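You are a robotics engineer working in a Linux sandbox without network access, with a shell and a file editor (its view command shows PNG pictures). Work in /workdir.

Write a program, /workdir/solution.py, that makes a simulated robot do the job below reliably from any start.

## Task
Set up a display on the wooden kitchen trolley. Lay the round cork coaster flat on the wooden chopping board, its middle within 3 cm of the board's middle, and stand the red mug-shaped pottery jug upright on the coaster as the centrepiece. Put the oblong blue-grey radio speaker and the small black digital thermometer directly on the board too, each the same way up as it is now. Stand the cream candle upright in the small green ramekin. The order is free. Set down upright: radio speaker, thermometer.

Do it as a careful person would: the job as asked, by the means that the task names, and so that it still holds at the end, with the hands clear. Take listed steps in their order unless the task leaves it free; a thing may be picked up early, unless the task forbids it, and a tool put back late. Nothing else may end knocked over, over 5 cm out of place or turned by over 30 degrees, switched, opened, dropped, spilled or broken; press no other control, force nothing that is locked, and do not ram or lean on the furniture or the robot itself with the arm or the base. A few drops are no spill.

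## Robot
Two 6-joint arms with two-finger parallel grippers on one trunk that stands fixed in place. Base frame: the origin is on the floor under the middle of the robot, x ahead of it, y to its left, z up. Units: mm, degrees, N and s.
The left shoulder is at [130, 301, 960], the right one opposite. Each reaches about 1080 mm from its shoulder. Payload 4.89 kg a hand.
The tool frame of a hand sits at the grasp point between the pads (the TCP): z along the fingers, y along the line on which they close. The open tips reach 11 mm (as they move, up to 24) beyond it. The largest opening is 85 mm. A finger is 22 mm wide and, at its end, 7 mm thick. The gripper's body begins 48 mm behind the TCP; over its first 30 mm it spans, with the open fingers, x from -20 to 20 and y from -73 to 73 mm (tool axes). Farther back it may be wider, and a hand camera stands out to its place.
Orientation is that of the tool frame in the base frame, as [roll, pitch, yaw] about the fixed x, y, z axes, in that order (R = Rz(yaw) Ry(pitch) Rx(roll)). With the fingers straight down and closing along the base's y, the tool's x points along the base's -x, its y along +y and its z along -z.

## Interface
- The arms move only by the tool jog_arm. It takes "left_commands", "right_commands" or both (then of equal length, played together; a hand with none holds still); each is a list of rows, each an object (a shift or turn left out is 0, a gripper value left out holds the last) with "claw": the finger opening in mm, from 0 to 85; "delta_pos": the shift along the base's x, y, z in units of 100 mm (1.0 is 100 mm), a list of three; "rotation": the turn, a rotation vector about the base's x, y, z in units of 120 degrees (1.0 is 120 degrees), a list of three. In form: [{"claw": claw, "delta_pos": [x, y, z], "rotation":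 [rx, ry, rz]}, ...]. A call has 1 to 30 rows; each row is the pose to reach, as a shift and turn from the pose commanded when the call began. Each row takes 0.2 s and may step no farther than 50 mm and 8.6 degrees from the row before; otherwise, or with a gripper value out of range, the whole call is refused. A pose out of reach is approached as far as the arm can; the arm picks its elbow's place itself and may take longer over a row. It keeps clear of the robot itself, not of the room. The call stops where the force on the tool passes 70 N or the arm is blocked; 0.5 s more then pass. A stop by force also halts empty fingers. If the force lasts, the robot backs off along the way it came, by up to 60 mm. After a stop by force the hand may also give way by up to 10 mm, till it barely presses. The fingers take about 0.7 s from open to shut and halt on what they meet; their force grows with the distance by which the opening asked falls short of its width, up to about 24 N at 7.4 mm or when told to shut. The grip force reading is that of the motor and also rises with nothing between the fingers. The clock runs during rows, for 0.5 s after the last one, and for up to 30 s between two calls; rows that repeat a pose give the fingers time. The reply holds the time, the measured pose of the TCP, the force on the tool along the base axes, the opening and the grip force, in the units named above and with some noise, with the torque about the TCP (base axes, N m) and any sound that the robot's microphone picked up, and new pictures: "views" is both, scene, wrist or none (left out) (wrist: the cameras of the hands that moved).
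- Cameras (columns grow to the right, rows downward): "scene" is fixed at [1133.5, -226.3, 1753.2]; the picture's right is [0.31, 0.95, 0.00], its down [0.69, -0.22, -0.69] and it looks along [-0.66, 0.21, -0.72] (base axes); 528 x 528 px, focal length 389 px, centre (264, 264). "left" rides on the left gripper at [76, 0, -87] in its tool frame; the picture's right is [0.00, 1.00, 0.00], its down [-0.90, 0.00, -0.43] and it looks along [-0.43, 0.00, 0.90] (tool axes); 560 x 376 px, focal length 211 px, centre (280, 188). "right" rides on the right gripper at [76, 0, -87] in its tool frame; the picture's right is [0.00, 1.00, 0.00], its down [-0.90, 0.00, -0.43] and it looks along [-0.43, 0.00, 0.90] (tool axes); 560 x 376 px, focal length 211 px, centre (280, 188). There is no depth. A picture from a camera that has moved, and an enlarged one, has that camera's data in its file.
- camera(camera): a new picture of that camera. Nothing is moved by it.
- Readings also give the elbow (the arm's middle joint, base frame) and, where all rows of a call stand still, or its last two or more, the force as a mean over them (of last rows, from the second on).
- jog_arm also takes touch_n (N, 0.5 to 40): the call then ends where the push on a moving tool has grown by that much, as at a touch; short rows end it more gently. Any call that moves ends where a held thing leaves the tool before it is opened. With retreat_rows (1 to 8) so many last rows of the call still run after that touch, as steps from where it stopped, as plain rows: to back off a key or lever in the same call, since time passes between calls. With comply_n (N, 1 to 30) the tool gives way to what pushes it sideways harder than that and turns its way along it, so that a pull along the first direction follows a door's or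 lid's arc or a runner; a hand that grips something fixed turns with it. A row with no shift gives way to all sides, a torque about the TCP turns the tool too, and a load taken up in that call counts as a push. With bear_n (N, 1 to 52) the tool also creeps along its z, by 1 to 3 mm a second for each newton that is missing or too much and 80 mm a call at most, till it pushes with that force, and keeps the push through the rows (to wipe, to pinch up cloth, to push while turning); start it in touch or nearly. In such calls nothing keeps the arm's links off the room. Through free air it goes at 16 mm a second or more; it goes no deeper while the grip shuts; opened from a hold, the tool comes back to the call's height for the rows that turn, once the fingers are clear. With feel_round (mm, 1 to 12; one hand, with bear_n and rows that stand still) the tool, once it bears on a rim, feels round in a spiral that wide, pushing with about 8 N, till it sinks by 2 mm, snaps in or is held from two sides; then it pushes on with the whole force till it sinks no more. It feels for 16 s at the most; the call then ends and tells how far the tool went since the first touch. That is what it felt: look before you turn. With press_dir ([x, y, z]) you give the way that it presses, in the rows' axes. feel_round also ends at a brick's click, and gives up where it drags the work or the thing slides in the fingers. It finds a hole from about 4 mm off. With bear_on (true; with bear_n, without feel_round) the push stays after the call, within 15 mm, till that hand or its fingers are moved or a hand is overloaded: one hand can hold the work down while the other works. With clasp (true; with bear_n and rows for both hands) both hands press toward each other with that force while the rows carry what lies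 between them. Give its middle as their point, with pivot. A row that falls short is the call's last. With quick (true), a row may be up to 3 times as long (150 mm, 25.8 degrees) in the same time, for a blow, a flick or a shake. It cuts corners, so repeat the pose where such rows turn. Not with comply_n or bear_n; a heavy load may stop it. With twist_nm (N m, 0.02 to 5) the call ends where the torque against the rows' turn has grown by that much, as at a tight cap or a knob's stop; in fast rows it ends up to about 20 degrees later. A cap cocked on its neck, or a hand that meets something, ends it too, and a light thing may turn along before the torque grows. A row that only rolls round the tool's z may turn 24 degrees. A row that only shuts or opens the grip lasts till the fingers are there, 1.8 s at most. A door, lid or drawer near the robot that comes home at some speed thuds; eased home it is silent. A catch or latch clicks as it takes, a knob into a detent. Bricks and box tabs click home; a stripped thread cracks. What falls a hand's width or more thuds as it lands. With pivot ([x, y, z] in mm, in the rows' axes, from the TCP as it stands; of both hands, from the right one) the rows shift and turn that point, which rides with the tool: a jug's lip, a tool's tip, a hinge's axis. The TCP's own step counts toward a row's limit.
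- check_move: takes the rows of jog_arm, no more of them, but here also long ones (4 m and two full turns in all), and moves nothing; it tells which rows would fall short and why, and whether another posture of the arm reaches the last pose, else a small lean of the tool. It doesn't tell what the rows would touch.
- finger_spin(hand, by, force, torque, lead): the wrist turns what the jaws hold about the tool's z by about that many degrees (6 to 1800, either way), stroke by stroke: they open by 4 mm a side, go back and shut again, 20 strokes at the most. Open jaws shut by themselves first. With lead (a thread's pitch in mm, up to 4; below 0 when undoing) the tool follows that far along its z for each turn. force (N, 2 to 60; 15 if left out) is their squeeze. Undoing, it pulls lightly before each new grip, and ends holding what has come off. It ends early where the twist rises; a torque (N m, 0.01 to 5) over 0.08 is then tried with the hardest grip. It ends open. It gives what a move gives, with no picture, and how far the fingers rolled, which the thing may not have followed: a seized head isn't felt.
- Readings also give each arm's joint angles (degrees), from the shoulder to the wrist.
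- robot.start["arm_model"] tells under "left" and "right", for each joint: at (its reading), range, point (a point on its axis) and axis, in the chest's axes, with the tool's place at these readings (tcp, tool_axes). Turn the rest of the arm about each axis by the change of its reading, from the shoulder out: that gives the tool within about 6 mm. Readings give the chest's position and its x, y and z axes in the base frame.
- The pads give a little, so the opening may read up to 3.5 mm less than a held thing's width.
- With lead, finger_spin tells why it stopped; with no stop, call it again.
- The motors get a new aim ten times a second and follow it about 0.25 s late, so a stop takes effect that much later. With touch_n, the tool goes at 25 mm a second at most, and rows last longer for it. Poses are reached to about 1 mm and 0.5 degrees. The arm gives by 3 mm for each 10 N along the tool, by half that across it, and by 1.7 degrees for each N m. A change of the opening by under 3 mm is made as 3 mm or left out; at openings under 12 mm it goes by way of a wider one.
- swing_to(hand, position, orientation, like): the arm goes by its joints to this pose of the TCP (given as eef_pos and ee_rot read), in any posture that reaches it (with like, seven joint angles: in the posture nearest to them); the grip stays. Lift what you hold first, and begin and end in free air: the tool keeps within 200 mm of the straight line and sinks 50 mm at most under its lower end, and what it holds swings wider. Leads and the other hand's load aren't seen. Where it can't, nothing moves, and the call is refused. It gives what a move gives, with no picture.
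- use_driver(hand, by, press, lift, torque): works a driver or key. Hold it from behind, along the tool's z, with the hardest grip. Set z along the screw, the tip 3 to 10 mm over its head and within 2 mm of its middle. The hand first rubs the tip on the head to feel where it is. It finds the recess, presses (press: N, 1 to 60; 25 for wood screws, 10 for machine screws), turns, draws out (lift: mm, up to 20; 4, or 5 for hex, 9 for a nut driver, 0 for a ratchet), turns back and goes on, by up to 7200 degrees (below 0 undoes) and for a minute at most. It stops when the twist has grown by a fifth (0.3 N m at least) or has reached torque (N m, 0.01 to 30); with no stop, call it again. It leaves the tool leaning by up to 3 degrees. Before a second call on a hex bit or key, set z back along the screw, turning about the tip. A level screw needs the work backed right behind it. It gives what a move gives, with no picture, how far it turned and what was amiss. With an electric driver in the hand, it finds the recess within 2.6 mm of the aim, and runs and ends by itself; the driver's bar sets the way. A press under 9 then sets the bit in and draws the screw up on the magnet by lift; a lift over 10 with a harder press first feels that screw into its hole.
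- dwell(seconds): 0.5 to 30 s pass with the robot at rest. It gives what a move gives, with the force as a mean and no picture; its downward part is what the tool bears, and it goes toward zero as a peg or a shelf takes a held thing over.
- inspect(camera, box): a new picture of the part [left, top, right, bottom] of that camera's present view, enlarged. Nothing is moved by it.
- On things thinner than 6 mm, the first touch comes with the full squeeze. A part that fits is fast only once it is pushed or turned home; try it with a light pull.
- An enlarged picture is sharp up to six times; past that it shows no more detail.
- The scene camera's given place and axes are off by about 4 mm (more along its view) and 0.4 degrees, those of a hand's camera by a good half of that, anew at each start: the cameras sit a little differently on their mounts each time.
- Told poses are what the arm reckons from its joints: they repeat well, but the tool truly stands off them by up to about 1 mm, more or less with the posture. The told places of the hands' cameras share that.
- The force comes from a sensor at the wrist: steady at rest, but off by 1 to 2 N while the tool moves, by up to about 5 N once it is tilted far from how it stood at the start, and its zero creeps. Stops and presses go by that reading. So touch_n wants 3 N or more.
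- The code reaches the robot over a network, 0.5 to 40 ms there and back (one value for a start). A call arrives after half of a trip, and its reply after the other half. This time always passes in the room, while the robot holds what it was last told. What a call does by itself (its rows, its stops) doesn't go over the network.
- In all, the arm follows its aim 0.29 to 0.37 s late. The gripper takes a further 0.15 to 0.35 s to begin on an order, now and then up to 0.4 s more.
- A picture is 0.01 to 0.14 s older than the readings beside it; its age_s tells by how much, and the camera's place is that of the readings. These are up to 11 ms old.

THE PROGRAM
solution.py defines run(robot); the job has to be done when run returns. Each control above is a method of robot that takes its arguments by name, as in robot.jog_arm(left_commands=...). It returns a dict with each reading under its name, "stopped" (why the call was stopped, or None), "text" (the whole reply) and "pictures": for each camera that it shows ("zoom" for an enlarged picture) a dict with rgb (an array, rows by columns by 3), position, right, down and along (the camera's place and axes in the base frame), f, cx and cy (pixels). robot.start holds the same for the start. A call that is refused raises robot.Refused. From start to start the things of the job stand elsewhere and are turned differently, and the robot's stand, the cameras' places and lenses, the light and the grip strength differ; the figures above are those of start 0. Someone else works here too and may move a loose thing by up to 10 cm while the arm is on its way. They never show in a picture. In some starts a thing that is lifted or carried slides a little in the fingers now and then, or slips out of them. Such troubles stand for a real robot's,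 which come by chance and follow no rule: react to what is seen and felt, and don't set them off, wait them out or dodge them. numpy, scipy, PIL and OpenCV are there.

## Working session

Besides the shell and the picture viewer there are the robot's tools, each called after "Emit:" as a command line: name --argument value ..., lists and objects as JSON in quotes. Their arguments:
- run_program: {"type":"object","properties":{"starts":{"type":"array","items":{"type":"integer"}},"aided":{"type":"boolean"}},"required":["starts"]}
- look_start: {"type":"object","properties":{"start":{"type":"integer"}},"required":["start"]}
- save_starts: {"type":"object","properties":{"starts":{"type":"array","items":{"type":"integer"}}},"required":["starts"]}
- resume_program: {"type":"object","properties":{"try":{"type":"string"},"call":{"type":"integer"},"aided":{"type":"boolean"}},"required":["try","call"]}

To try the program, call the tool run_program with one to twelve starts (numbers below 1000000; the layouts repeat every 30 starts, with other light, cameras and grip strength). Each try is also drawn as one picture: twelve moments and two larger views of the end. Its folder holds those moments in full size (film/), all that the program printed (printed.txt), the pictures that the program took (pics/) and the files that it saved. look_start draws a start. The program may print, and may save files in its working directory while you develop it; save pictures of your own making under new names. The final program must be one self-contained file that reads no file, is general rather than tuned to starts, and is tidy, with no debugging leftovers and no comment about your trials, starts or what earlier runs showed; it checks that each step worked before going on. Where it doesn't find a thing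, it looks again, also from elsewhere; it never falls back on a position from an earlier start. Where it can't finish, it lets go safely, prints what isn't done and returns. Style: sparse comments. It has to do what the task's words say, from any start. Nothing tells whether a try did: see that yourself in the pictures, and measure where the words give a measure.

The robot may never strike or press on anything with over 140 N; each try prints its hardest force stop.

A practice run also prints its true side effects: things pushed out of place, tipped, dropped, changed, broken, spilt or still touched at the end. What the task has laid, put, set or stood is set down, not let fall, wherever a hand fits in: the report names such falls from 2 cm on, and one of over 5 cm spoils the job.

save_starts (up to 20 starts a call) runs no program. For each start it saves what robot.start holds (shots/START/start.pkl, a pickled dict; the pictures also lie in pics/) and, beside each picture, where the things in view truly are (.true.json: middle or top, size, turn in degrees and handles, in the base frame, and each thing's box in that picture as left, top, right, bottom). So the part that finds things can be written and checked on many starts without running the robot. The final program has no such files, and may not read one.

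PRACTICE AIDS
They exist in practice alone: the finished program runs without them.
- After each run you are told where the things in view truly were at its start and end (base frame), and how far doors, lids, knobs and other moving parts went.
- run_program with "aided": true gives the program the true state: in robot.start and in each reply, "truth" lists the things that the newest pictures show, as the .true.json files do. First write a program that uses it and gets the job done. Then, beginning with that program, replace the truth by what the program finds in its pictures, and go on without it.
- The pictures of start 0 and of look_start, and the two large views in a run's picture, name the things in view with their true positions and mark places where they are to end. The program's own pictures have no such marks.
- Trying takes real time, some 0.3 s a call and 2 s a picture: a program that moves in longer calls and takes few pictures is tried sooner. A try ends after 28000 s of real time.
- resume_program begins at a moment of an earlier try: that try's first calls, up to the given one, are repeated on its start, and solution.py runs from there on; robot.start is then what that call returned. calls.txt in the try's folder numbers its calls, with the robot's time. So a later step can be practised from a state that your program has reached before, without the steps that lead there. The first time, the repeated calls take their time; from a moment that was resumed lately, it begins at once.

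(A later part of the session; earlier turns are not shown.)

```bash
cd /workdir && cat src/f_job.py
```

```text
# ---------------------------------------------------------------- the job

class Job:
    def __init__(self, robot):
        self.robot = robot
        self.left, self.right = Arm(robot, "left"), Arm(robot, "right")
        self.scene = Scene()
        self.mount = np.zeros(6)
        self.load = self.view = None

    def picture(self, box):
        zoom = self.robot.inspect(camera="left", box=list(box))["pictures"]["zoom"]
        return View(zoom, self.left.tcp, self.left.tool, self.left.gap, self.mount)

    def survey(self):
        """Look over the whole trolley, from more sides while something is missing."""
        self.left.move((at_height(self.left.tcp, max(self.left.tcp[2], CRUISE)), self.left.tool), step=25, slack=30)
        self.left.set_claw(85)
        views = []
        for number, stations in enumerate(STATIONS):
            for x, y, azimuth in sorted(stations, key=lambda station: apart(station, self.left.tcp)):
                self.left.fly(np.array([x, y, SURVEY_HEIGHT]), azimuth, slack=30)
                views.append(self.picture(WIDE))
            if (number or self.scene.things) and self.scene.update(views):
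                return

    def stays(self, name, box, slack):
        """Find the named thing anew from where the left hand is; tells whether it is about where it was."""
        before = self.scene[name]
        self.view = self.picture(box)
        if not self.scene.locate([self.view], name, SURE):
            raise Trouble(f"the {name} is not where it was expected")
        return apart(before.foot, self.scene[name].foot) < slack and abs(wrap(before.yaw - self.scene[name].yaw)) < 12

    def hover(self, name):
        """Look at the named thing from straight above."""
        for _ in range(4):
            self.left.fly(at_height(self.scene[name].foot, CRUISE) - [30, 0, 0], 180, slack=30)
            if self.stays(name, CLOSE, 25):
                return
        raise Trouble(f"the {name} does not keep its place")

    def reach_for(self, name, grip):
        """Bring the open fingers around the named thing, looking at each stage; tells whether it stayed in place."""
        hand = self.left
        tcp, azimuth = grip.pose(self.scene[name])
        hand.fly(at_height(tcp, CRUISE), azimuth, slack=10)
        hand.set_claw(grip.opening)
        if not self.stays(name, CLOSE, 10):
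            return False
        for z, slack in ((self.scene[name].top + 40, 7), (tcp[2], 5)):
            tcp, azimuth = grip.pose(self.scene[name])
            hand.move((at_height(tcp, hand.tcp[2]), downward(azimuth)), slack=5)
            if hand.probe(at_height(tcp, z), downward(azimuth)):
                raise Trouble(f"the fingers met something on the way down to the {name}")
            if not self.stays(name, NEAR, slack):
                return False
        return True

    def take(self, name):
        """Grip the named thing; gives its goal."""
        hand = self.left
        for _ in range(4):
            grip, goal = choose_grip(self.scene, name)
            if self.reach_for(name, grip):
                break
        else:
            raise Trouble(f"the {name} does not keep its place")
        hand.set_claw(0)
        if abs(hand.gap - grip.width) > 7:
            hand.set_claw(grip.opening)
            raise Trouble(f"the fingers did not close on the {name}")
        thing, across = self.scene[name], hand.tool[:, 1]
        centred = replace(thing, foot=thing.foot - across * (across @ (thing.foot - hand.tcp)), yaw=hand.azimuth - grip.turn)
        self.load = Load(centred, grip, hand.tcp, hand.tool)
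        return goal

    def check_load(self):
        """Look at the held thing; tells whether it sits in the fingers as it did."""
        hand, load = self.left, self.load
        expected = self.scene.things[load.thing.name] = load.at(hand.tcp, hand.tool)
        if abs(hand.gap - load.grip.width) > 7:
            raise Trouble(f"the {expected.name} is no longer held")
        self.view = self.picture(NEAR)
        seen = find_in_hand(self.view, expected, hand.tcp, hand.tool)
        if seen.score < 0.25 or (np.linalg.norm(seen.foot - expected.foot) < 5 and np.linalg.norm(spin_between(seen.axes, expected.axes)) < 5):
            return True
        self.load = Load(seen, load.grip, hand.tcp, hand.tool)
        self.scene.things[seen.name] = self.load.at(hand.tcp, hand.tool)
        return False

    def carry(self, goal, least_overlap):
        """Bring the held thing over its goal, keeping it low and upright."""
        hand = self.left
        thing = replace(self.load.at(hand.tcp, hand.tool), lean=np.eye(3))
        tcp, tool = self.load.hand_pose(thing)
        cloud = np.vstack([tcp + hand_points(self.load.grip.width, 20) @ tool.T, underside(thing)]) - thing.foot
        swing = self.load.grip.pose(goal)[1] - self.load.grip.pose(thing)[1]
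        for foot, turned in route(self.scene, thing.name, cloud, thing.foot, goal.foot, swing):
            for _ in range(3):
                hand.move(self.load.hand_pose(replace(thing, foot=foot, yaw=thing.yaw + turned)), step=14)
                if self.check_load():
                    break
                if self.load.overlap < least_overlap:
                    raise Trouble(f"the {thing.name} has slid too far in the fingers")

    def set_down(self, goal):
        hand = self.left
        for _ in range(3):
            tcp, tool = self.load.hand_pose(goal)
            touched = hand.probe(tcp - UP * 8, tool)
            self.check_load()
            thing = self.scene[goal.name]
            if touched and thing.tilt < 10 and thing.foot[2] < goal.foot[2] + 12:
                return self.let_go(goal)
            hand.move(self.load.hand_pose(replace(goal, foot=at_height(goal.foot, max(thing.foot[2], goal.foot[2]) + HEADROOM))), step=14)
        raise Trouble(f"the {goal.name} does not come to rest where it should")

    def let_go(self, place):
        hand, grip, self.load = self.left, self.load.grip, None
        self.scene.things[place.name] = place
        hand.set_claw(min(grip.opening, grip.width + 16))
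        hand.move((at_height(hand.tcp, max(hand.tcp[2] + 20, place.top + 40)), hand.tool), step=12)

    def put_aside(self):
        """Set the held thing down close by, if it is still there."""
        hand, load = self.left, self.load
        thing = load.at(hand.tcp, hand.tool)
        if abs(hand.gap - load.grip.width) < 7:
            rest = best_place(self.scene, thing, load.grip, resting_places(self.scene, thing))[1]
            if rest:
                self.carry(rest, -np.inf)
                self.set_down(rest)

    def transfer(self, name):
        goal = self.take(name)
        try:
            for _ in range(3):
                self.carry(goal, 20)
                if name not in BASES:
                    break
                if not self.scene.locate([self.view], BASES[name], FOUND):
                    raise Trouble(f"the {BASES[name]} is not where it was expected")
                if BASES[name] in self.unfinished():
                    raise Trouble(f"the {BASES[name]} is out of its place")
                before, goal = goal, replace(goal, foot=at_height(self.scene[BASES[name]].foot, goal.foot[2]))
                if apart(before.foot, goal.foot) < 6:
                    break
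            self.set_down(goal)
        except Trouble:
            if self.load:
                self.put_aside()
            raise

    def drag_coaster(self, way, behind):
        """Press on the coaster, this far behind its middle, and slide it along the way."""
        coaster, hand = self.scene["coaster"], self.left
        spot = coaster.foot - way / np.linalg.norm(way) * behind
        obstacles = self.scene.others("coaster", "board") + [SHOULDER]
        contact = at_height(spot, coaster.top + tip_reach(DRAG_GAP))

        def merit(azimuth):
            points = np.vstack([contact + way * k + hand_points(DRAG_GAP) @ downward(azimuth).T for k in (0, 0.5, 1)])
            return min(clearance(points, obstacles), 25) - 0.03 * abs(azimuth - 180)

        azimuth = max(range(75, 286, 15), key=merit)
        hand.set_claw(DRAG_GAP)
        hand.fly(at_height(contact, CRUISE - 20), azimuth, slack=10)
        if hand.probe(contact + UP * 15):
            raise Trouble("the fingers met something on the way down to the coaster")
        if not self.stays("coaster", NEAR, 10):
            return hand.set_claw(85)
        if not hand.probe(contact - UP * 6, force=3) or hand.tcp[2] > contact[2] + 8:
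            raise Trouble("the fingers did not come down on the coaster")
        hand.jog([{}] * 4, bear_n=6)
        hand.follow([(hand.tcp + way, hand.tool)], 5.0, bear_n=6)
        hand.move((hand.tcp + UP * 100, hand.tool), step=25, slack=10)
        self.scene.things["coaster"] = replace(coaster, foot=coaster.foot + 0.8 * way)
        hand.set_claw(85)

    def overhang_coaster(self):
        """Slide the coaster till a third of it stands out over the trolley's front edge."""
        for _ in range(6):
            self.hover("coaster")
            trolley = fit([self.view], self.scene["trolley"], self.scene.others(), reaches=(6, 4, 2.5))
            inside = trolley.local(self.scene["coaster"].foot)[1] + trolley.shape.size[1] / 2
            if inside < 20:
                return
            self.drag_coaster(heading(trolley.yaw - 90) * min((inside - 15) * 1.2, inside - 10), 15)
        raise Trouble("the coaster does not slide to the edge")

    def pinch_coaster(self):
        hand, tool = self.right, sideways(PINCH_AZIMUTH, 0)
        ahead = tool[:, 2]

        def pinch():
            return at_height(self.scene["coaster"].foot, TOP + 3) - ahead * (50 - PINCH_DEPTH + tip_reach(0))

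        hand.move((pinch() - ahead * 150 + [-100, 0, 150], tool), (pinch() - ahead * 90, tool))
        hand.set_claw(24)
        hand.move((pinch() - ahead * 45, tool), step=20)
        if hand.probe(pinch(), tool) and apart(hand.tcp, pinch()) > 8:
            raise Trouble("the fingers met something on the way to the coaster")
        if not self.stays("coaster", CLOSE, 5):
            raise Trouble("the coaster has moved")
        hand.set_claw(0)
        if not 2 < hand.gap < 9:
            raise Trouble("the fingers did not close on the coaster")

    def lay_coaster(self):
        """Lower the coaster's far edge onto the board, then let the near edge down on the lower finger."""
        hand, board, ahead = self.right, self.scene["board"], heading(PINCH_AZIMUTH)
        span = 100 - PINCH_DEPTH + tip_reach(0)

        def pose(edge, tilt):
            tool = sideways(PINCH_AZIMUTH, tilt)
            return edge - tool[:, 2] * span, tool

        edge = hand.tcp + ahead * span
        hand.move(*[pose(edge + UP * rise, tilt) for rise, tilt in ((8, 0), (14, 14), (18, 28))], step=10)
        tcp, tool = pose(at_height(board.foot + ahead * 42, board.top + 2.5), 28)
        disc = ring(50, 0)[:, [0, 2, 1]] + [0, 0, span - 50]
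        cloud = np.vstack([hand_points(5, 20), disc]) @ tool.T
        hand.move(*[(place, tool) for place, _ in route(self.scene, "coaster", cloud, hand.tcp, tcp, 0)], step=20)
        if not hand.probe(tcp - UP * 9, tool, force=3):
            raise Trouble("the coaster did not touch the board")
        tip = at_height(hand.tcp + tool[:, 2] * tip_reach(0) - ahead * 8, board.top + 8)
        hand.set_claw(36)
        steep = sideways(PINCH_AZIMUTH, 50)
        hand.move((tip - steep[:, 2] * tip_reach(36) + steep[:, 1] * np.sign(steep[2, 1]) * 18, steep), step=7)
        hand.shift(-ahead * 45, step=6)
        hand.shift(UP * 100)
        self.scene.things["coaster"] = replace(self.scene["coaster"], foot=at_height(board.foot, board.top))

    def park_right(self):
        hand = self.right
        if hand.tcp[2] < TOP + 25:
            hand.set_claw(24)
            hand.shift(-hand.tool[:, 2] * 60)
        hand.move((at_height(hand.tcp, max(hand.tcp[2], CRUISE)), hand.tool), slack=30)
        hand.move(((hand.tcp + PARK) / 2 + [50, 0, 0], hand.tool), (PARK, downward(180)), slack=30)

    def place_coaster(self):
        if self.scene["coaster"].foot[2] < TOP + 5:
            self.overhang_coaster()
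            try:
                self.pinch_coaster()
                self.left.fly(np.array([500.0, 400.0, SURVEY_HEIGHT]), 180, slack=30)
                self.lay_coaster()
            finally:
                self.park_right()
        for _ in range(5):
            self.hover("coaster")
            way = at_height(self.scene["board"].foot - self.scene["coaster"].foot, 0)
            if np.linalg.norm(way) < 10:
                return
            self.drag_coaster(way * 1.1, -12)

    def unfinished(self):
        """The things that do not yet stand as asked."""
        things = self.scene.things

        def done(name):
            base = BASES.get(name, "board")
            if name not in things or base not in things or not things[name].upright:
                return False
            if name == "coaster":
                return apart(things[name].foot, things[base].foot) < 22
            if name in BASES:
                return apart(things[name].foot, things[base].foot) < 16 and (name == "candle" or done(base))
            return things[base].outside(underside(things[name])).max() < -3

        return [name for name in ORDER if not done(name)]

    def work(self):
        self.park_right()
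        tries = dict.fromkeys(ORDER, 0)
        while True:
            self.survey()
            todo = self.unfinished()
            ready = [name for name in todo if tries[name] < 5 and {name, BASES.get(name, "board")} <= set(self.scene.things)
                     and BASES.get(name) not in todo]
            if not ready:
                return todo
            name = min(ready, key=lambda name: tries[name] // 2)
            tries[name] += 1
            try:
                if name == "coaster":
                    self.place_coaster()
                else:
                    self.transfer(name)
            except Trouble as trouble:
                print(f"Looking again: {trouble}.")


def run(robot):
    todo = Job(robot).work()
    print("Not done: " + ", ".join(todo) if todo else "The display is set up.")
```

```bash
cd /workdir && cat tools/dev.py tools/mk.sh tools/sum.py tools/off.py tools/tile.py
```

```text
# ======== development wrapper ========
import json as _json, time as _time, pickle as _pickle, traceback as _tb
np.set_printoptions(precision=1, suppress=True, linewidth=200)
_KEY = {'pottery jug': 'jug', 'candle': 'candle', 'radio speaker': 'speaker', 'room thermometer': 'thermometer', 'ramekin': 'ramekin',
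        'cork coaster': 'coaster', 'chopping board': 'board', 'sachet tin': 'tin', 'onion': 'onion'}
_T = {}; _S = {'n': 0, 'clock': 0, 'pic': 0}
_F = open('log.txt', 'w')
def _log(*a):
    print('%3d %6.1f' % (_S['n'], _S['clock']), *a, file=_F, flush=True)
def _see(r):
    if 'clock' in r: _S['clock'] = r['clock']
    for t in r.get('truth') or []:
        k = _KEY.get(t['name'])
        if not k: continue
        o = _T.get(k)
        if o is None or np.linalg.norm(np.subtract(o['centre'], t['centre'])) > 2.5 or abs(o.get('tilt', 0) - t.get('tilt', 0)) > 2 or abs(wrap(o.get('yaw', 0) - t.get('yaw', 0))) > 3:
            _log('   TRUE', k, t['centre'], 'yaw', t.get('yaw'), 'tilt', t.get('tilt'), 'foot', t.get('foot_top_z'))
        _T[k] = t
class _Proxy:
    def __init__(s, r):
        s.r = r; s.start = r.start; s.Refused = r.Refused; _see(r.start)
    def __getattr__(s, k):
        f = getattr(s.r, k)
        def g(**kw):
            r = f(**kw); _S['n'] += 1
            if 'clock' in r: _S['clock'] = r['clock']
            if k == 'jog_arm':
                h = 'left' if 'left_commands' in kw else 'right'; rows = kw[h + '_commands']
                _log('  jog', h[0], len(rows), {a: b for a, b in kw.items() if 'commands' not in a} or '', 'claw=%s' % rows[0]['claw'] if 'claw' in rows[0] else '',
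                     r[h + '_eef_pos'], r[h + '_ee_rot'], 'F', r[h + '_wrist_force'], 'T', r[h + '_wrist_torque'], 'gap', r[h + '_finger_gap'], 'STOP ' + r['stopped'][:110] if r['stopped'] else '',
                     ' '.join(l for l in r['text'].split('\n') if 'sound' in l or 'short' in l or 'heard' in l)[:200])
            elif k != 'inspect': _log('  call', k, r.get('text', '')[:200])
            _see(r)
            return r
        return g
def _err(t):
    g = _T.get(t.name)
    if not g: return ''
    c = np.array(g['centre'], float)
    if t.name == 'jug': c -= 21 * heading(g['yaw'])
    return 'err %s %s' % ((t.foot - c)[:2], '%.0f' % wrap(t.yaw - g['yaw'], 360 if t.name == 'jug' else 180) if t.shape.kind != 'disc' or t.name == 'jug' else '')
def _show(t):
    return 'None' if t is None else '%s %s %s yaw %.0f score %.2f %s' % (t.name, '' if t.upright else t.shape, t.foot, t.yaw, t.score, _err(t))
def _wrap(cls, name, after=None, before=None):
    f = getattr(cls, name) if cls else globals()[name]
    def g(*a, **k):
        if before: before(*a, **k)
        try: r = f(*a, **k)
        except Trouble as e:
            if not getattr(e, 'seen', 0): _log('TROUBLE', name, e); e.seen = 1
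            raise
        if after: after(r, *a, **k)
        return r
    if cls: setattr(cls, name, g)
    else: globals()[name] = g
_vi = View.__init__
def _vinit(s, picture, tcp, tool, gap, mount, *a, **k):
    _vi(s, picture, tcp, tool, gap, mount, *a, **k); n = _S['n']
    if 'job' not in _S: return
    cv2.imwrite('v%03d.png' % n, picture['rgb'][:, :, ::-1])
    d = {k: v for k, v in picture.items() if k != 'rgb'}
    _pickle.dump(dict(pic=d, tcp=tcp, tool=tool, gap=gap, mount=mount.copy(), truth=dict(_T),
                      things={k: (t.shape.kind, t.shape.size, t.shape.rounding, t.foot, t.yaw, t.lean) for k, t in _S['job'].scene.things.items()}), open('v%03d.pkl' % n, 'wb'))
    _log('  picture v%03d' % n)
View.__init__ = _vinit
_wrap(Job, '__init__', after=lambda r, s, *a: _S.update(job=s))
_wrap(Scene, 'search', after=lambda r, s, v, n, *a, **k: _log('    search', n, '->', _show(max(r, key=lambda t: t.score, default=None))))
def _inhand(r, view, e, tcp, tool):
    g = _T.get(r.name); mid = r.world([21 if r.name == 'jug' else 0, 0, r.shape.size[2] / 2])
    _log('  HAND %s score %.2f moved %s tilt %.0f' % (r.name, r.score, tool.T @ (r.foot - e.foot), r.tilt), 'err %s tilt %s' % (mid - g['centre'], g['tilt']) if g else '')
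_wrap(None, 'find_in_hand', after=_inhand)
_wrap(Scene, 'locate', after=lambda r, s, v, n, *a, **k: _log('  LOC%d' % len(v), r, _show(s.things.get(n))))
_wrap(Scene, 'update', after=lambda r, s, v: _log('UPDATE', r, _show(s.things.get('board')), '|', _show(s.things.get('trolley')), [k for k in ('tin', 'onion') if k in s.things]))
_wrap(None, 'choose_grip', after=lambda r, s, n, *a, **k: _log('  grip', r[0], 'goal', r[1].foot, '%.0f' % r[1].yaw))
for _m in [m for m in vars(Job) if not m.startswith('_') and m not in ('picture', 'stays', 'check_load', 'unfinished', 'work') and callable(getattr(Job, m))]:
    _wrap(Job, _m, before=lambda s, *a, _m=_m, **k: _log('>', _m, *[x if isinstance(x, (str, np.ndarray, int, float)) else '' for x in a]))
_run = run
def run(robot):
    t0 = _time.process_time()
    try: _run(_Proxy(robot))
    except Exception:
        _log(_tb.format_exc()); raise
    _log('END cpu %.0f' % (_time.process_time() - t0))
#!/bin/bash
# mk.sh dev [extra] | mk.sh final
cd /workdir
if [ "$1" = dev ]; then cat src/*.py tools/dev.py $2 > solution.py; else cat src/*.py > solution.py; fi
python3 -m py_compile solution.py && wc -l solution.py
"""summary of dev logs: troubles, surprises, end state"""
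import sys,glob,re,numpy as np
for d in sorted(sum([glob.glob('runs/%s*'%a) for a in sys.argv[1:]],[]),key=lambda d:(d[:8],int(d.split('start')[1]))):
    L=open(d+'/log.txt').read().split('\n'); T={}; out=[]; step=''; low={}
    for i,l in enumerate(L):
        if '> transfer' in l or '> place_coaster' in l: step=l.split()[-1].replace('place_','')
        m=re.search(r'TRUE (\w+) \[(.*?)\] yaw (\S+) tilt (\S+)',l)
        if m:
            k=m[1]; c=np.array(eval('['+m[2]+']')); tilt=float(m[4])
            if k in T and (k!=step and np.linalg.norm(c-T[k][0])>2.5 or (tilt>2 and k!='coaster')): out.append(l[:130]+'  (in '+step+', from %s)'%T[k][0])
            T[k]=(c,float(m[3]),tilt)
        m=re.search(r'LOC(\d) True (\w+) .*score (\S+) err \[(.*?)\]',l)
        if m:
            e=np.linalg.norm([float(x) for x in m[4].split()]); low[m[2]]=min(low.get(m[2],1),float(m[3]))
            if e>7: out.append(l[:130])
        if 'TROUBLE' in l or 'False' in l or 'Error' in l or ('STOP' in l and 'as much' not in l): out.append(re.sub(r' T \[.*?\]','',l)[:230])
    print('==',d,L[-2][:40],'low',' '.join('%s%.2f'%(k[:2],v) for k,v in low.items() if v<0.55))
    for l in out[:14]: print('   ',l)
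import glob,pickle,sys,time
exec(''.join(open(f).read() for f in sorted(glob.glob('/workdir/src/*.py'))))
np.set_printoptions(precision=2,suppress=True,linewidth=170)
def load(d,*ns):
    V=[];mount=None
    for n in ns:
        p=pickle.load(open('%s/v%03d.pkl'%(d,n),'rb')); pic=p['pic']; pic['rgb']=cv2.imread('%s/v%03d.png'%(d,n))[:,:,::-1].copy()
        if mount is None: mount=p['mount']
        mount[:]=p['mount']
        V.append(View(pic,p['tcp'],p['tool'],p['gap'],mount)); V[-1].tcp=p['tcp']; V[-1].tool=p['tool']
    S=Scene()
    for k,(kind,size,r,foot,yaw,*l) in p['things'].items(): S.things[k]=Thing(k,Shape(kind,size,r),foot,yaw,0.8,*l)
    return V,S,p['truth']
def draw(view,things,col=(255,0,0)):
    im=(np.clip(view.rgb,0,1)*255).astype(np.uint8)[:,:,::-1].copy()
    for t in things:
        h=cv2.convexHull((view.project(t.points())*8).astype(np.int32)); cv2.polylines(im,[h],True,col,1,cv2.LINE_AA,3)
    return im
import sys,cv2,numpy as np
cols=int(sys.argv[2]); ims=[cv2.imread(f) for f in sys.argv[3:]]
h=max(i.shape[0] for i in ims); w=max(i.shape[1] for i in ims)
out=np.zeros((h*((len(ims)+cols-1)//cols),w*cols,3),np.uint8)
for k,i in enumerate(ims):
    y,x=k//cols*h,k%cols*w
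    out[y:y+i.shape[0],x:x+i.shape[1]]=i
    cv2.putText(out,sys.argv[3+k].split('/')[-1][:-4],(x+4,y+16),0,0.5,(0,0,255),1)
cv2.imwrite(sys.argv[1],out)
```

Emit:
run_program --starts '[2,8,7,4]' --aided true

```text
start 2: the program ran to its end; ended at 457 s after 304 calls; force stops 0; side effects: speaker was dropped, not set down; picture: runs/013_start2/film.png
truly, at the start (base frame, mm): cork coaster middle [765.0, 150.0, 902.0], turned 0.0 degrees; chopping board middle [509.0, 256.0, 909.0], turned -2.0 degrees; pottery jug middle [770.0, 321.0, 950.0], turned 90.0 degrees; radio speaker middle [349.0, 508.0, 931.0], turned 50.0 degrees; room thermometer middle [277.0, 313.0, 927.0], turned 89.0 degrees; candle middle [502.0, 463.0, 950.0], turned -97.0 degrees; ramekin middle [590.0, 490.0, 922.0], turned 0.0 degrees; cocoa sachet middle [685.0, 511.0, 971.0], turned -69.0 degrees; cocoa sachet middle [698.0, 540.0, 974.0], turned -159.0 degrees
truly, at the end (base frame, mm): cork coaster middle [510.0, 254.0, 920.0], turned 1.0 degrees; chopping board middle [510.0, 254.0, 909.0], turned -2.0 degrees; pottery jug middle [507.0, 277.0, 973.0], turned 94.0 degrees; radio speaker middle [374.0, 257.0, 949.0], turned 88.0 degrees; room thermometer middle [657.0, 183.0, 945.0], turned 88.0 degrees; candle middle [586.0, 486.0, 955.0], turned -97.0 degrees; ramekin middle [591.0, 489.0, 922.0], turned 0.0 degrees; wooden turner middle [885.0, 465.0, 1042.0], turned -126.0 degrees; wooden spoon middle [864.0, 500.0, 1043.0], turned -180.0 degrees; wooden spoon middle [926.0, 464.0, 1043.0], turned -60.0 degrees; cocoa sachet middle [714.0, 498.0, 974.0], turned 21.0 degrees; cocoa sachet middle [685.0, 511.0, 971.0], turned -69.0 degrees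; nylon spoon middle [885.0, 535.0, 1039.0], turned 120.0 degrees; onion middle [714.0, 426.0, 932.0], turned 0.0 degrees; cocoa sachet middle [727.0, 527.0, 971.0], turned 111.0 degrees; cocoa sachet middle [698.0, 540.0, 974.0], turned -159.0 degrees
truly, parts that move: kitchen trolley drawer slides from 0 (shut) to 280 (open) mm: 0 at the start, 0 to 0.1 on the way, 0.1 at the end
Looking again: the speaker has slid too far in the fingers.
Looking again: the speaker has slid too far in the fingers.
Looking again: the speaker has slid too far in the fingers.
The display is set up.

start 8: the program ran to its end; ended at 424 s after 257 calls; force stops 0; side effects: none; picture: runs/013_start8/film.png
truly, at the start (base frame, mm): cork coaster middle [815.0, 100.0, 902.0], turned 0.0 degrees; chopping board middle [559.0, 206.0, 909.0], turned -2.0 degrees; pottery jug middle [820.0, 271.0, 950.0], turned 90.0 degrees; radio speaker middle [470.0, 495.0, 931.0], turned 0.0 degrees; room thermometer middle [384.0, 404.0, 927.0], turned 138.0 degrees; candle middle [508.0, 417.0, 950.0], turned -54.0 degrees; ramekin middle [655.0, 450.0, 922.0], turned -179.0 degrees; cocoa sachet middle [735.0, 461.0, 971.0], turned -69.0 degrees; cocoa sachet middle [748.0, 490.0, 974.0], turned -159.0 degrees; cocoa sachet middle [764.0, 448.0, 974.0], turned 21.0 degrees
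truly, at the end (base frame, mm): cork coaster middle [559.0, 206.0, 920.0], turned 2.0 degrees; chopping board middle [559.0, 206.0, 909.0], turned -2.0 degrees; pottery jug middle [556.0, 227.0, 973.0], turned 93.0 degrees; radio speaker middle [470.0, 495.0, 931.0], turned 0.0 degrees; room thermometer middle [701.0, 132.0, 945.0], turned 88.0 degrees; candle middle [508.0, 417.0, 950.0], turned -54.0 degrees; ramekin middle [655.0, 450.0, 922.0], turned -179.0 degrees
truly, parts that move: kitchen trolley drawer slides from 0 (shut) to 280 (open) mm: 0 at the start, 0 to 0 on the way, 0 at the end
Looking again: the candle is not where it was expected.
Looking again: the candle is not where it was expected.
Looking again: no room to take and place the speaker.
Looking again: no room to take and place the speaker.
Looking again: the candle is not where it was expected.
Looking again: the candle is not where it was expected.
Looking again: no room to take and place the speaker.
Looking again: no room to take and place the speaker.
Looking again: the candle is not where it was expected.
Looking again: no room to take and place the speaker.
Not done: candle, speaker

start 7: the program ran to its end; ended at 752 s after 458 calls; force stops 0; side effects: thermometer tipped; thermometer was dropped, not set down; picture: runs/013_start7/film.png
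truly, at the start (base frame, mm): cork coaster middle [815.0, 100.0, 902.0], turned 0.0 degrees; chopping board middle [546.0, 178.0, 909.0], turned 180.0 degrees; pottery jug middle [820.0, 271.0, 950.0], turned 90.0 degrees; radio speaker middle [470.0, 495.0, 931.0], turned 0.0 degrees; room thermometer middle [409.0, 412.0, 927.0], turned -54.0 degrees; candle middle [541.0, 362.0, 950.0], turned -105.0 degrees; ramekin middle [626.0, 478.0, 922.0], turned 119.0 degrees; cocoa sachet middle [735.0, 461.0, 971.0], turned -69.0 degrees; cocoa sachet middle [748.0, 490.0, 974.0], turned -159.0 degrees; cocoa sachet middle [764.0, 448.0, 974.0], turned 21.0 degrees; cocoa sachet middle [777.0, 477.0, 971.0], turned 111.0 degrees; sachet tin middle [756.0, 469.0, 957.0], turned -2.0 degrees; onion middle [763.0, 377.0, 932.0], turned 0.0 degrees; wooden spoon middle [914.0, 450.0, 1043.0], turned -180.0 degrees; nylon spoon middle [935.0, 485.0, 1039.0], turned 120.0 degrees; wooden turner middle [935.0, 415.0, 1042.0], turned -126.0 degrees
truly, at the end (base frame, mm): cork coaster middle [548.0, 178.0, 920.0], turned 1.0 degrees; chopping board middle [547.0, 177.0, 909.0], turned 180.0 degrees; pottery jug middle [811.0, 178.0, 950.0], turned 91.0 degrees; radio speaker middle [410.0, 178.0, 949.0], turned 90.0 degrees; room thermometer middle [695.0, 104.0, 946.0], turned -89.0 degrees; candle middle [542.0, 361.0, 950.0], turned -103.0 degrees; ramekin middle [627.0, 477.0, 922.0], turned 119.0 degrees
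truly, parts that move: kitchen trolley drawer slides from 0 (shut) to 280 (open) mm: 0 at the start, 0 to 0 on the way, 0 at the end
Looking again: the candle is not where it was expected.
Looking again: the candle is not where it was expected.
Looking again: the thermometer does not come to rest where it should.
Looking again: the thermometer does not come to rest where it should.
Looking again: the left arm fell short of its aim.
Looking again: the speaker has slid too far in the fingers.
Looking again: the jug is not where it was expected.
Looking again: the jug is not where it was expected.
Looking again: the candle is not where it was expected.
Looking again: the candle is not where it was expected.
Looking again: the jug is not where it was expected.
Looking again: the jug is not where it was expected.
Looking again: the candle is not where it was expected.
Looking again: the jug is not where it was expected.
Not done: candle, jug

start 4: the program ran to its end; ended at 545 s after 306 calls; force stops 0; side effects: dresser jug tipped; dresser jug was dropped, not set down; pottery jug was let fall 9 cm into its place; picture: runs/013_start4/film.png
truly, at the start (base frame, mm): cork coaster middle [815.0, 150.0, 902.0], turned 0.0 degrees; chopping board middle [523.0, 237.0, 909.0], turned 179.0 degrees; pottery jug middle [811.0, 291.0, 950.0], turned 69.0 degrees; radio speaker middle [470.0, 545.0, 931.0], turned 0.0 degrees; room thermometer middle [433.0, 483.0, 927.0], turned -179.0 degrees; candle middle [505.0, 426.0, 950.0], turned -9.0 degrees; ramekin middle [655.0, 464.0, 922.0], turned 176.0 degrees; cocoa sachet middle [735.0, 511.0, 971.0], turned -69.0 degrees; cocoa sachet middle [748.0, 540.0, 974.0], turned -159.0 degrees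; cocoa sachet middle [764.0, 498.0, 974.0], turned 21.0 degrees; sachet tin middle [756.0, 519.0, 957.0], turned -2.0 degrees; cocoa sachet middle [777.0, 527.0, 971.0], turned 111.0 degrees; onion middle [763.0, 427.0, 932.0], turned 0.0 degrees
truly, at the end (base frame, mm): cork coaster middle [525.0, 240.0, 920.0], turned 2.0 degrees; chopping board middle [523.0, 237.0, 909.0], turned 179.0 degrees; pottery jug middle [824.0, 312.0, 925.0], turned 110.0 degrees; radio speaker middle [470.0, 545.0, 931.0], turned 0.0 degrees; room thermometer middle [433.0, 483.0, 927.0], turned -179.0 degrees; candle middle [505.0, 426.0, 950.0], turned -9.0 degrees; ramekin middle [655.0, 464.0, 922.0], turned 176.0 degrees
truly, parts that move: kitchen trolley drawer slides from 0 (shut) to 280 (open) mm: 0 at the start, 0 to 0 on the way, 0 at the end
Looking again: the candle is not where it was expected.
Looking again: the candle is not where it was expected.
Looking again: the thermometer is not where it was expected.
Looking again: the thermometer is not where it was expected.
Looking again: no room to take and place the speaker.
Looking again: no room to take and place the speaker.
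Looking again: the left arm fell short of its aim.
Looking again: the jug is not where it was expected.
Looking again: the candle is not where it was expected.
Looking again: the candle is not where it was expected.
Looking again: the thermometer is not where it was expected.
Looking again: the thermometer is not where it was expected.
Looking again: no room to take and place the speaker.
Looking again: no room to take and place the speaker.
Looking again: the jug is not where it was expected.
Looking again: the jug is not where it was expected.
Looking again: the candle is not where it was expected.
Looking again: the thermometer is not where it was expected.
Looking again: no room to take and place the speaker.
Looking again: the jug is not where it was expected.
Not done: candle, thermometer, speaker, jug
```

```bash
cd /workdir && grep -v "TRUE.*tilt 0" runs/013_start8/log.txt | sed 's/ T \[[^]]*\]//' | cut -c1-190 | head -60
```

```text
  0    0.0 > park_right
  1    1.3   jog r 3   [441.4, -458.4, 1194.5] [180.0, 0.0, -179.9] F [0.1, 0.0, 0.0] gap 85.3  
  2    3.1   jog r 6   [450.1, -400.2, 1200.1] [180.0, 0.0, -179.9] F [0.1, -0.5, -0.1] gap 85.3  
  2    3.1 > survey
  3    4.4   jog l 3   [425.9, 476.7, 1255.6] [179.9, 0.0, 179.9] F [0.1, 0.2, 0.0] gap 85.3  
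  4    5.7   jog l 3  claw=85.0 [425.9, 476.7, 1255.6] [179.9, 0.0, 179.9] F [-0.1, -0.1, 0.0] gap 85.3  
  5    8.0   jog l 8   [399.4, 305.3, 1299.6] [-180.0, 0.0, 179.9] F [0.0, 0.6, 0.5] gap 85.3  
  6    8.0   picture v006
  7   11.1   jog l 12   [680.0, 305.0, 1299.7] [-180.0, 0.1, 179.9] F [0.1, 0.2, 0.3] gap 85.3  
  8   11.1   picture v008
  9   15.0   jog l 16   [570.8, 199.8, 1300.8] [180.0, 0.0, 90.1] F [-0.5, 0.7, 0.0] gap 85.3  
 10   15.0   picture v010
 11   20.1   jog l 22   [569.9, 382.2, 1300.2] [-179.8, -0.1, -127.1] F [-0.6, 0.1, 0.2] gap 85.3  
 12   22.4   jog l 8   [570.3, 429.9, 1299.8] [-179.7, -0.3, -90.0] F [-0.2, -0.3, 0.4] gap 85.3  
 13   22.4   picture v013
 13   22.4     search jug -> jug  [821.9 249.9 900. ] yaw 0 score 0.72 err [ 1.9 -0.1] -90
 13   22.4   LOC4 True jug  [821.9 249.9 900. ] yaw 93 score 0.72 err [ 1.9 -0.1] 3
 13   22.4     search ramekin -> ramekin  [655.1 448.3 900. ] yaw 0 score 0.77 err [ 0.1 -1.7] 
 13   22.4   LOC4 True ramekin  [655.1 448.3 900. ] yaw 0 score 0.77 err [ 0.1 -1.7] 
 13   22.4     search speaker -> speaker  [470.5 494.3 900. ] yaw -0 score 0.70 err [ 0.5 -0.7] -0
 13   22.4   LOC4 True speaker  [470.5 494.3 900. ] yaw -0 score 0.70 err [ 0.5 -0.7] -0
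 13   22.4     search candle -> candle  [508.7 417.7 900. ] yaw 0 score 0.73 err [0.7 0.7] 
 13   22.4   LOC4 True candle  [508.7 417.7 900. ] yaw 0 score 0.73 err [0.7 0.7] 
 13   22.4     search thermometer -> thermometer  [385.3 405.1 900. ] yaw 138 score 0.76 err [1.3 1.1] -0
 13   22.4   LOC4 True thermometer  [385.3 405.1 900. ] yaw 138 score 0.76 err [1.3 1.1] -0
 13   22.4     search coaster -> coaster  [815.9 100.8 900. ] yaw 0 score 0.92 err [0.9 0.8] 
 13   22.4   LOC4 True coaster  [815.9 100.8 900. ] yaw 0 score 0.92 err [0.9 0.8] 
 13   22.4 UPDATE True board  [560.5 206.3 900. ] yaw -2 score 0.68 err [1.5 0.3] -0 | trolley  [594.9 281.5 900. ] yaw -2 score 0.64  ['tin', 'onion']
 13   22.4 > transfer candle
 13   22.4 > take candle
 13   22.4   grip Grip(turn=240, width=50, height=66, opening=72) goal [655.1 448.3 906. ] 345
 13   22.4 > reach_for candle 
 14   36.6   jog l 10   [508.2, 417.9, 1075.0] [179.7, 0.3, -119.8] F [0.3, 0.2, 0.8] gap 85.3  
 15   38.5   jog l 3  claw=72.0 [508.2, 417.9, 1075.0] [179.7, 0.3, -119.8] F [0.2, 0.3, 1.0] gap 72.5  
 16   38.5   picture v016
 16   38.5   LOC1 True candle  [507.4 416.7 900. ] yaw 0 score 0.74 err [-0.6 -0.3] 
 17   39.8   jog l 3   [507.3, 416.9, 1075.1] [-180.0, -0.2, -119.8] F [-0.3, 0.2, 0.1] gap 72.5  
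 18   42.3   jog l 4 {'touch_n': 4.0}  [507.4, 416.4, 1039.8] [-180.0, -0.2, -120.3] F [-0.3, 0.4, 1.0] gap 72.5  
 19   42.3   picture v019
 19   42.3   LOC1 True candle  [507.2 417.  900. ] yaw 0 score 0.63 err [-0.8 -0. ] 
 20   43.6   jog l 3   [507.5, 416.5, 1040.0] [-179.8, 0.4, -119.9] F [-0.2, 0.5, 0.5] gap 72.5  
 21   47.6   jog l 6 {'touch_n': 4.0}  [506.6, 417.4, 965.7] [179.7, 0.1, -119.9] F [-0.2, 0.3, 0.8] gap 72.5  
 22   47.6   picture v022
 22   47.6     search candle -> candle  [508.7 418.6 900. ] yaw 0 score 0.28 err [0.7 1.6] 
 22   47.6   LOC1 False candle  [507.2 417.  900. ] yaw 0 score 0.63 err [-0.8 -0. ] 
 22   47.6 TROUBLE reach_for the candle is not where it was expected
 22   47.6 > survey
 23   50.2   jog l 7   [507.0, 417.3, 1075.2] [179.7, 0.1, -119.9] F [-0.4, -0.1, 0.3] gap 72.5  
 24   51.8   jog l 3  claw=85.0 [507.0, 417.4, 1075.2] [180.0, -0.3, -119.9] F [-0.3, -0.1, 0.1] gap 85.3  
 25   54.9   jog l 12   [399.9, 305.5, 1299.8] [180.0, 0.2, 179.7] F [-0.1, 0.3, 0.7] gap 85.3  
 26   54.9   picture v026
 27   58.0   jog l 12   [679.5, 304.4, 1299.9] [179.9, 0.0, -179.8] F [-0.5, 0.2, 0.4] gap 85.3  
 28   58.0   picture v028
 28   58.0   LOC2 True jug  [822.3 250.7 900. ] yaw 93 score 0.77 err [2.3 0.7] 3
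 28   58.0   LOC2 True ramekin  [655.5 448.  900. ] yaw 0 score 0.72 err [ 0.5 -2. ] 
 28   58.0   LOC2 True speaker  [470.6 494.5 900. ] yaw -0 score 0.70 err [ 0.6 -0.5] -0
 28   58.0   LOC2 True candle  [509.1 417.7 900. ] yaw 0 score 0.67 err [1.1 0.7] 
 28   58.0   LOC2 True thermometer  [385.8 404.5 900. ] yaw 137 score 0.77 err [1.8 0.5] -1
 28   58.0   LOC2 True coaster  [816.1 100.6 900. ] yaw 0 score 0.91 err [1.1 0.6] 
 28   58.0 UPDATE True board  [560.6 206.3 900. ] yaw -2 score 0.87 err [1.6 0.3] -0 | trolley  [594.9 281.5 900. ] yaw -2 score 0.64  ['tin', 'onion']
```

```bash
cd /workdir && grep -E "HAND|TROUBLE|> transfer|> put_aside|> set_down|> let_go|TRUE speaker.*tilt [1-9]" runs/013_start2/log.txt | cut -c1-170 | head -90
```

```text
 13   22.3 > transfer candle
 25   52.5   HAND candle score 0.46 moved [-2.1 -0.   3.5] tilt 0 err [ 4.6  0.9 -3.4] tilt 0
 27   54.7   HAND candle score 0.55 moved [-1.1 -0.  -1.4] tilt 7 err [-2.5  0.9  2. ] tilt 0
 29   56.4   HAND candle score 0.52 moved [-0.9  0.   7.1] tilt 12 err [ 8.8  1.2 -6.2] tilt 7
 31   58.4   HAND candle score 0.56 moved [ 1.4  0.  -8.2] tilt 13 err [-4.2  1.3  2.1] tilt 5
 33   60.2   HAND candle score 0.57 moved [-1.5 -0.   8.1] tilt 13 err [ 8.7  1.2 -6.3] tilt 8
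 35   61.9   HAND candle score 0.56 moved [ 0.7 -0.  -7.2] tilt 12 err [-3.   1.8  1.2] tilt 5
 37   63.6   HAND candle score 0.54 moved [-0.8  0.   7.3] tilt 12 err [ 8.7  1.9 -6.7] tilt 7
 39   65.5   HAND candle score 0.46 moved [ 0.3  0.  -4. ] tilt 8 err [ 1.7  1.8 -0.6] tilt 5
 41   67.3   HAND candle score 0.52 moved [ 0.7 -0.  -4.4] tilt 5 err [-3.4  1.5  2.6] tilt 3
 43   69.0   HAND candle score 0.56 moved [ 0.5 -0.  -0.5] tilt 0 err [-3.6  1.2  4.3] tilt 8
 45   70.7   HAND candle score 0.61 moved [ 1.2  0.  -0.2] tilt 0 err [-3.8  1.8  4. ] tilt 8
 45   70.7 > set_down 
 47   73.7   HAND candle score 0.51 moved [ 0.8 -0.  -0.6] tilt 1 err [-3.8  1.6  4.6] tilt 8
 47   73.7 > let_go 
103  184.8 > transfer thermometer
115  206.9   HAND thermometer score 0.63 moved [-2.3 -0.  -2.4] tilt 13 err [ 0.5 -3.8  1.9] tilt 0
117  208.5   HAND thermometer score 0.73 moved [ 0.6  0.  -0.2] tilt 1 err [ 0.9 -4.   3.4] tilt 12
119  210.2   HAND thermometer score 0.73 moved [ 0.3 -0.   0.5] tilt 0 err [ 0.9 -3.7  2.8] tilt 12
121  211.8   HAND thermometer score 0.79 moved [ 1.   0.  -1.6] tilt 2 err [ 0.8 -4.7  4.1] tilt 12
123  213.5   HAND thermometer score 0.74 moved [ 0.6 -0.   0.4] tilt 1 err [ 0.5 -3.3  2. ] tilt 13
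125  215.2   HAND thermometer score 0.75 moved [ 0.5  0.  -0.2] tilt 0 err [ 0.7 -3.7  2.9] tilt 13
127  216.9   HAND thermometer score 0.83 moved [ 0.9  0.  -1. ] tilt 2 err [ 0.9 -4.1  3.9] tilt 12
129  218.6   HAND thermometer score 0.86 moved [ 0.6 -0.  -1. ] tilt 1 err [ 1.1 -4.3  3.8] tilt 12
131  220.2   HAND thermometer score 0.78 moved [0.5 0.  0.1] tilt 1 err [ 1.2 -3.7  2.2] tilt 12
133  221.9   HAND thermometer score 0.83 moved [ 0.7 -0.  -0.9] tilt 1 err [ 0.4 -4.   3.3] tilt 12
135  223.6   HAND thermometer score 0.81 moved [0.4 0.  0.2] tilt 1 err [ 0.3 -3.2  2.4] tilt 12
137  225.2   HAND thermometer score 0.81 moved [-0.2  0.   4.1] tilt 3 err [ 0.5 -2.6  1.8] tilt 13
139  226.9   HAND thermometer score 0.81 moved [0.1 0.  4. ] tilt 2 err [ 1.  -2.7  2.7] tilt 13
141  228.6   HAND thermometer score 0.77 moved [-0.2 -0.   4.7] tilt 3 err [ 1.3 -2.1  1.6] tilt 13
141  228.6 > set_down 
143  229.8   HAND thermometer score 0.77 moved [-0.3  0.   4.4] tilt 3 err [ 1.1 -1.4  1.6] tilt 13
143  229.8 > let_go 
151  244.0 > transfer speaker
163  263.0   HAND speaker score 0.54 moved [38.6 -0.  13. ] tilt 51 err [ -8.4  -8.8 -25.1] tilt 0
163  263.0 TROUBLE carry the speaker has slid too far in the fingers
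163  263.0 > put_aside
169  273.4 > transfer speaker
181  295.8   HAND speaker score 0.57 moved [36.6  0.  11. ] tilt 49 err [ -7.6  -7.7 -22.6] tilt 0
181  295.8 TROUBLE carry the speaker has slid too far in the fingers
181  295.8 > put_aside
187  305.9 > transfer jug
200  326.6   HAND jug score 0.00 moved [ 2.  -0.  -9.1] tilt 8 err [-4.3  5.7  7.6] tilt 0
202  328.5   HAND jug score 0.46 moved [ 4.4  0.  -5.8] tilt 10 err [ 6.5 -3.1 12.3] tilt 1
204  330.3   HAND jug score 0.38 moved [ 3.1 -0.  11.3] tilt 19 err [ 16.9 -12.2   4.1] tilt 11
206  332.6   HAND jug score 0.57 moved [-6.9  0.  -5.3] tilt 31 err [-0.3  2.7  3.5] tilt 29
208  335.3   HAND jug score 0.58 moved [-1.1 -0.   2.7] tilt 6 err [-1.5  4.6 -1. ] tilt 2
210  337.0   HAND jug score 0.58 moved [ 0.   0.  -0.3] tilt 0 err [-1.4  4.4  0.1] tilt 7
212  338.7   HAND jug score 0.50 moved [ 1.5 -0.  -3.5] tilt 7 err [1.5 0.8 4.4] tilt 8
214  340.4   HAND jug score 0.50 moved [-1.7  0.   4.1] tilt 6 err [-1.  4. -1.] tilt 1
216  342.1   HAND jug score 0.57 moved [ 0.2  0.  -0.4] tilt 0 err [-1.9  3.8  0.1] tilt 7
218  343.8   HAND jug score 0.48 moved [0.3 0.  2.9] tilt 5 err [ 2.3  1.  -2.1] tilt 7
220  345.5   HAND jug score 0.55 moved [-0.5 -0.   0.3] tilt 1 err [ 2.8  0.  -2. ] tilt 2
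222  347.4   HAND jug score 0.61 moved [-0.2 -0.  -3.4] tilt 6 err [-1.2  3.7 -0.5] tilt 2
224  348.9   HAND jug score 0.61 moved [ 0.3  0.  -0.3] tilt 0 err [-1.3  4.3 -0.5] tilt 8
226  350.6   HAND jug score 0.62 moved [ 0.1 -0.  -0.4] tilt 0 err [-1.7  3.5  0.4] tilt 8
228  352.2   HAND jug score 0.63 moved [ 0.1 -0.  -0.2] tilt 0 err [-1.2  3.3  0.5] tilt 8
230  353.9   HAND jug score 0.64 moved [ 0.8 -0.  -0.5] tilt 0 err [-1.8  3.9  0.2] tilt 8
230  353.9 > set_down 
232  355.4   HAND jug score 0.63 moved [ 0.8 -0.  -0.6] tilt 0 err [-1.8  4.   0.1] tilt 7
232  355.4 > let_go 
240  367.4 > transfer speaker
251  386.8    TRUE speaker [353.0, 506.0, 963.0] yaw 49.0 tilt 1 foot [931.0, 995.0]
252  386.8   HAND speaker score 0.54 moved [37.2  0.  10.8] tilt 51 err [ -7.7  -7.9 -22.3] tilt 1
252  386.8 TROUBLE carry the speaker has slid too far in the fingers
252  386.8 > put_aside
253  389.2    TRUE speaker [353.0, 506.0, 1075.0] yaw 49.0 tilt 1 foot [1043.0, 1107.0]
258  396.9 > transfer speaker
273  422.9   HAND speaker score 0.57 moved [ 4.2 -0.  19.7] tilt 6 err [0.7 2.3 7.4] tilt 0
274  424.6    TRUE speaker [358.0, 506.0, 958.0] yaw 46.0 tilt 6 foot [918.0, 998.0]
275  424.6   HAND speaker score 0.54 moved [-0.7  0.   3.4] tilt 2 err [0.6 1.5 4.2] tilt 6
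276  426.6    TRUE speaker [359.0, 475.0, 958.0] yaw 51.0 tilt 6 foot [918.0, 997.0]
277  426.6   HAND speaker score 0.52 moved [-0.4 -0.   4.5] tilt 2 err [0.7 1.6 2.7] tilt 6
278  428.5    TRUE speaker [362.0, 444.0, 958.0] yaw 56.0 tilt 6 foot [918.0, 998.0]
279  428.5   HAND speaker score 0.53 moved [-1.  -0.   3.1] tilt 3 err [0.1 1.9 4.3] tilt 6
280  430.4    TRUE speaker [364.0, 413.0, 958.0] yaw 62.0 tilt 6 foot [918.0, 998.0]
281  430.4   HAND speaker score 0.53 moved [-0.1 -0.   2.7] tilt 2 err [-0.2  1.2  4.4] tilt 6
282  432.4    TRUE speaker [366.0, 381.0, 958.0] yaw 67.0 tilt 6 foot [918.0, 998.0]
283  432.4   HAND speaker score 0.59 moved [ 0.1 -0.   3.1] tilt 2 err [0.  0.9 4. ] tilt 6
284  434.1    TRUE speaker [367.0, 351.0, 958.0] yaw 72.0 tilt 6 foot [918.0, 997.0]
285  434.1   HAND speaker score 0.67 moved [-0.1 -0.   2.3] tilt 2 err [0.6 0.6 4.7] tilt 6
286  435.8    TRUE speaker [369.0, 320.0, 958.0] yaw 77.0 tilt 6 foot [918.0, 997.0]
287  435.8   HAND speaker score 0.68 moved [1.4 0.  0. ] tilt 0 err [0.6 0.8 7. ] tilt 6
288  437.5    TRUE speaker [372.0, 289.0, 958.0] yaw 83.0 tilt 6 foot [918.0, 997.0]
289  437.5   HAND speaker score 0.64 moved [ 2.6 -0.  -2.8] tilt 3 err [-0.   0.4  9.4] tilt 6
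290  439.2    TRUE speaker [374.0, 257.0, 958.0] yaw 88.0 tilt 6 foot [918.0, 997.0]
291  439.2   HAND speaker score 0.71 moved [-0.7  0.   4.4] tilt 4 err [0.9 1.  2.6] tilt 6
291  439.2 > set_down 
293  440.2   HAND speaker score 0.72 moved [ 0.5 -0.   2.5] tilt 3 err [0.8 0.4 4.1] tilt 4
294  441.7    TRUE speaker [373.0, 258.0, 973.0] yaw 88.0 tilt 2 foot [939.0, 1008.0]
```

```bash
cd /workdir && python3 tools/tile.py out/a.png 3 runs/013_start8/v019.png runs/013_start8/v022.png runs/013_start2/v025.png runs/013_start2/v115.png runs/013_start2/v163.png runs/013_start2/v273.png runs/013_start2/v200.png runs/013_start2/v208.png runs/013_start2/v230.png
```

```text
(no output)
```

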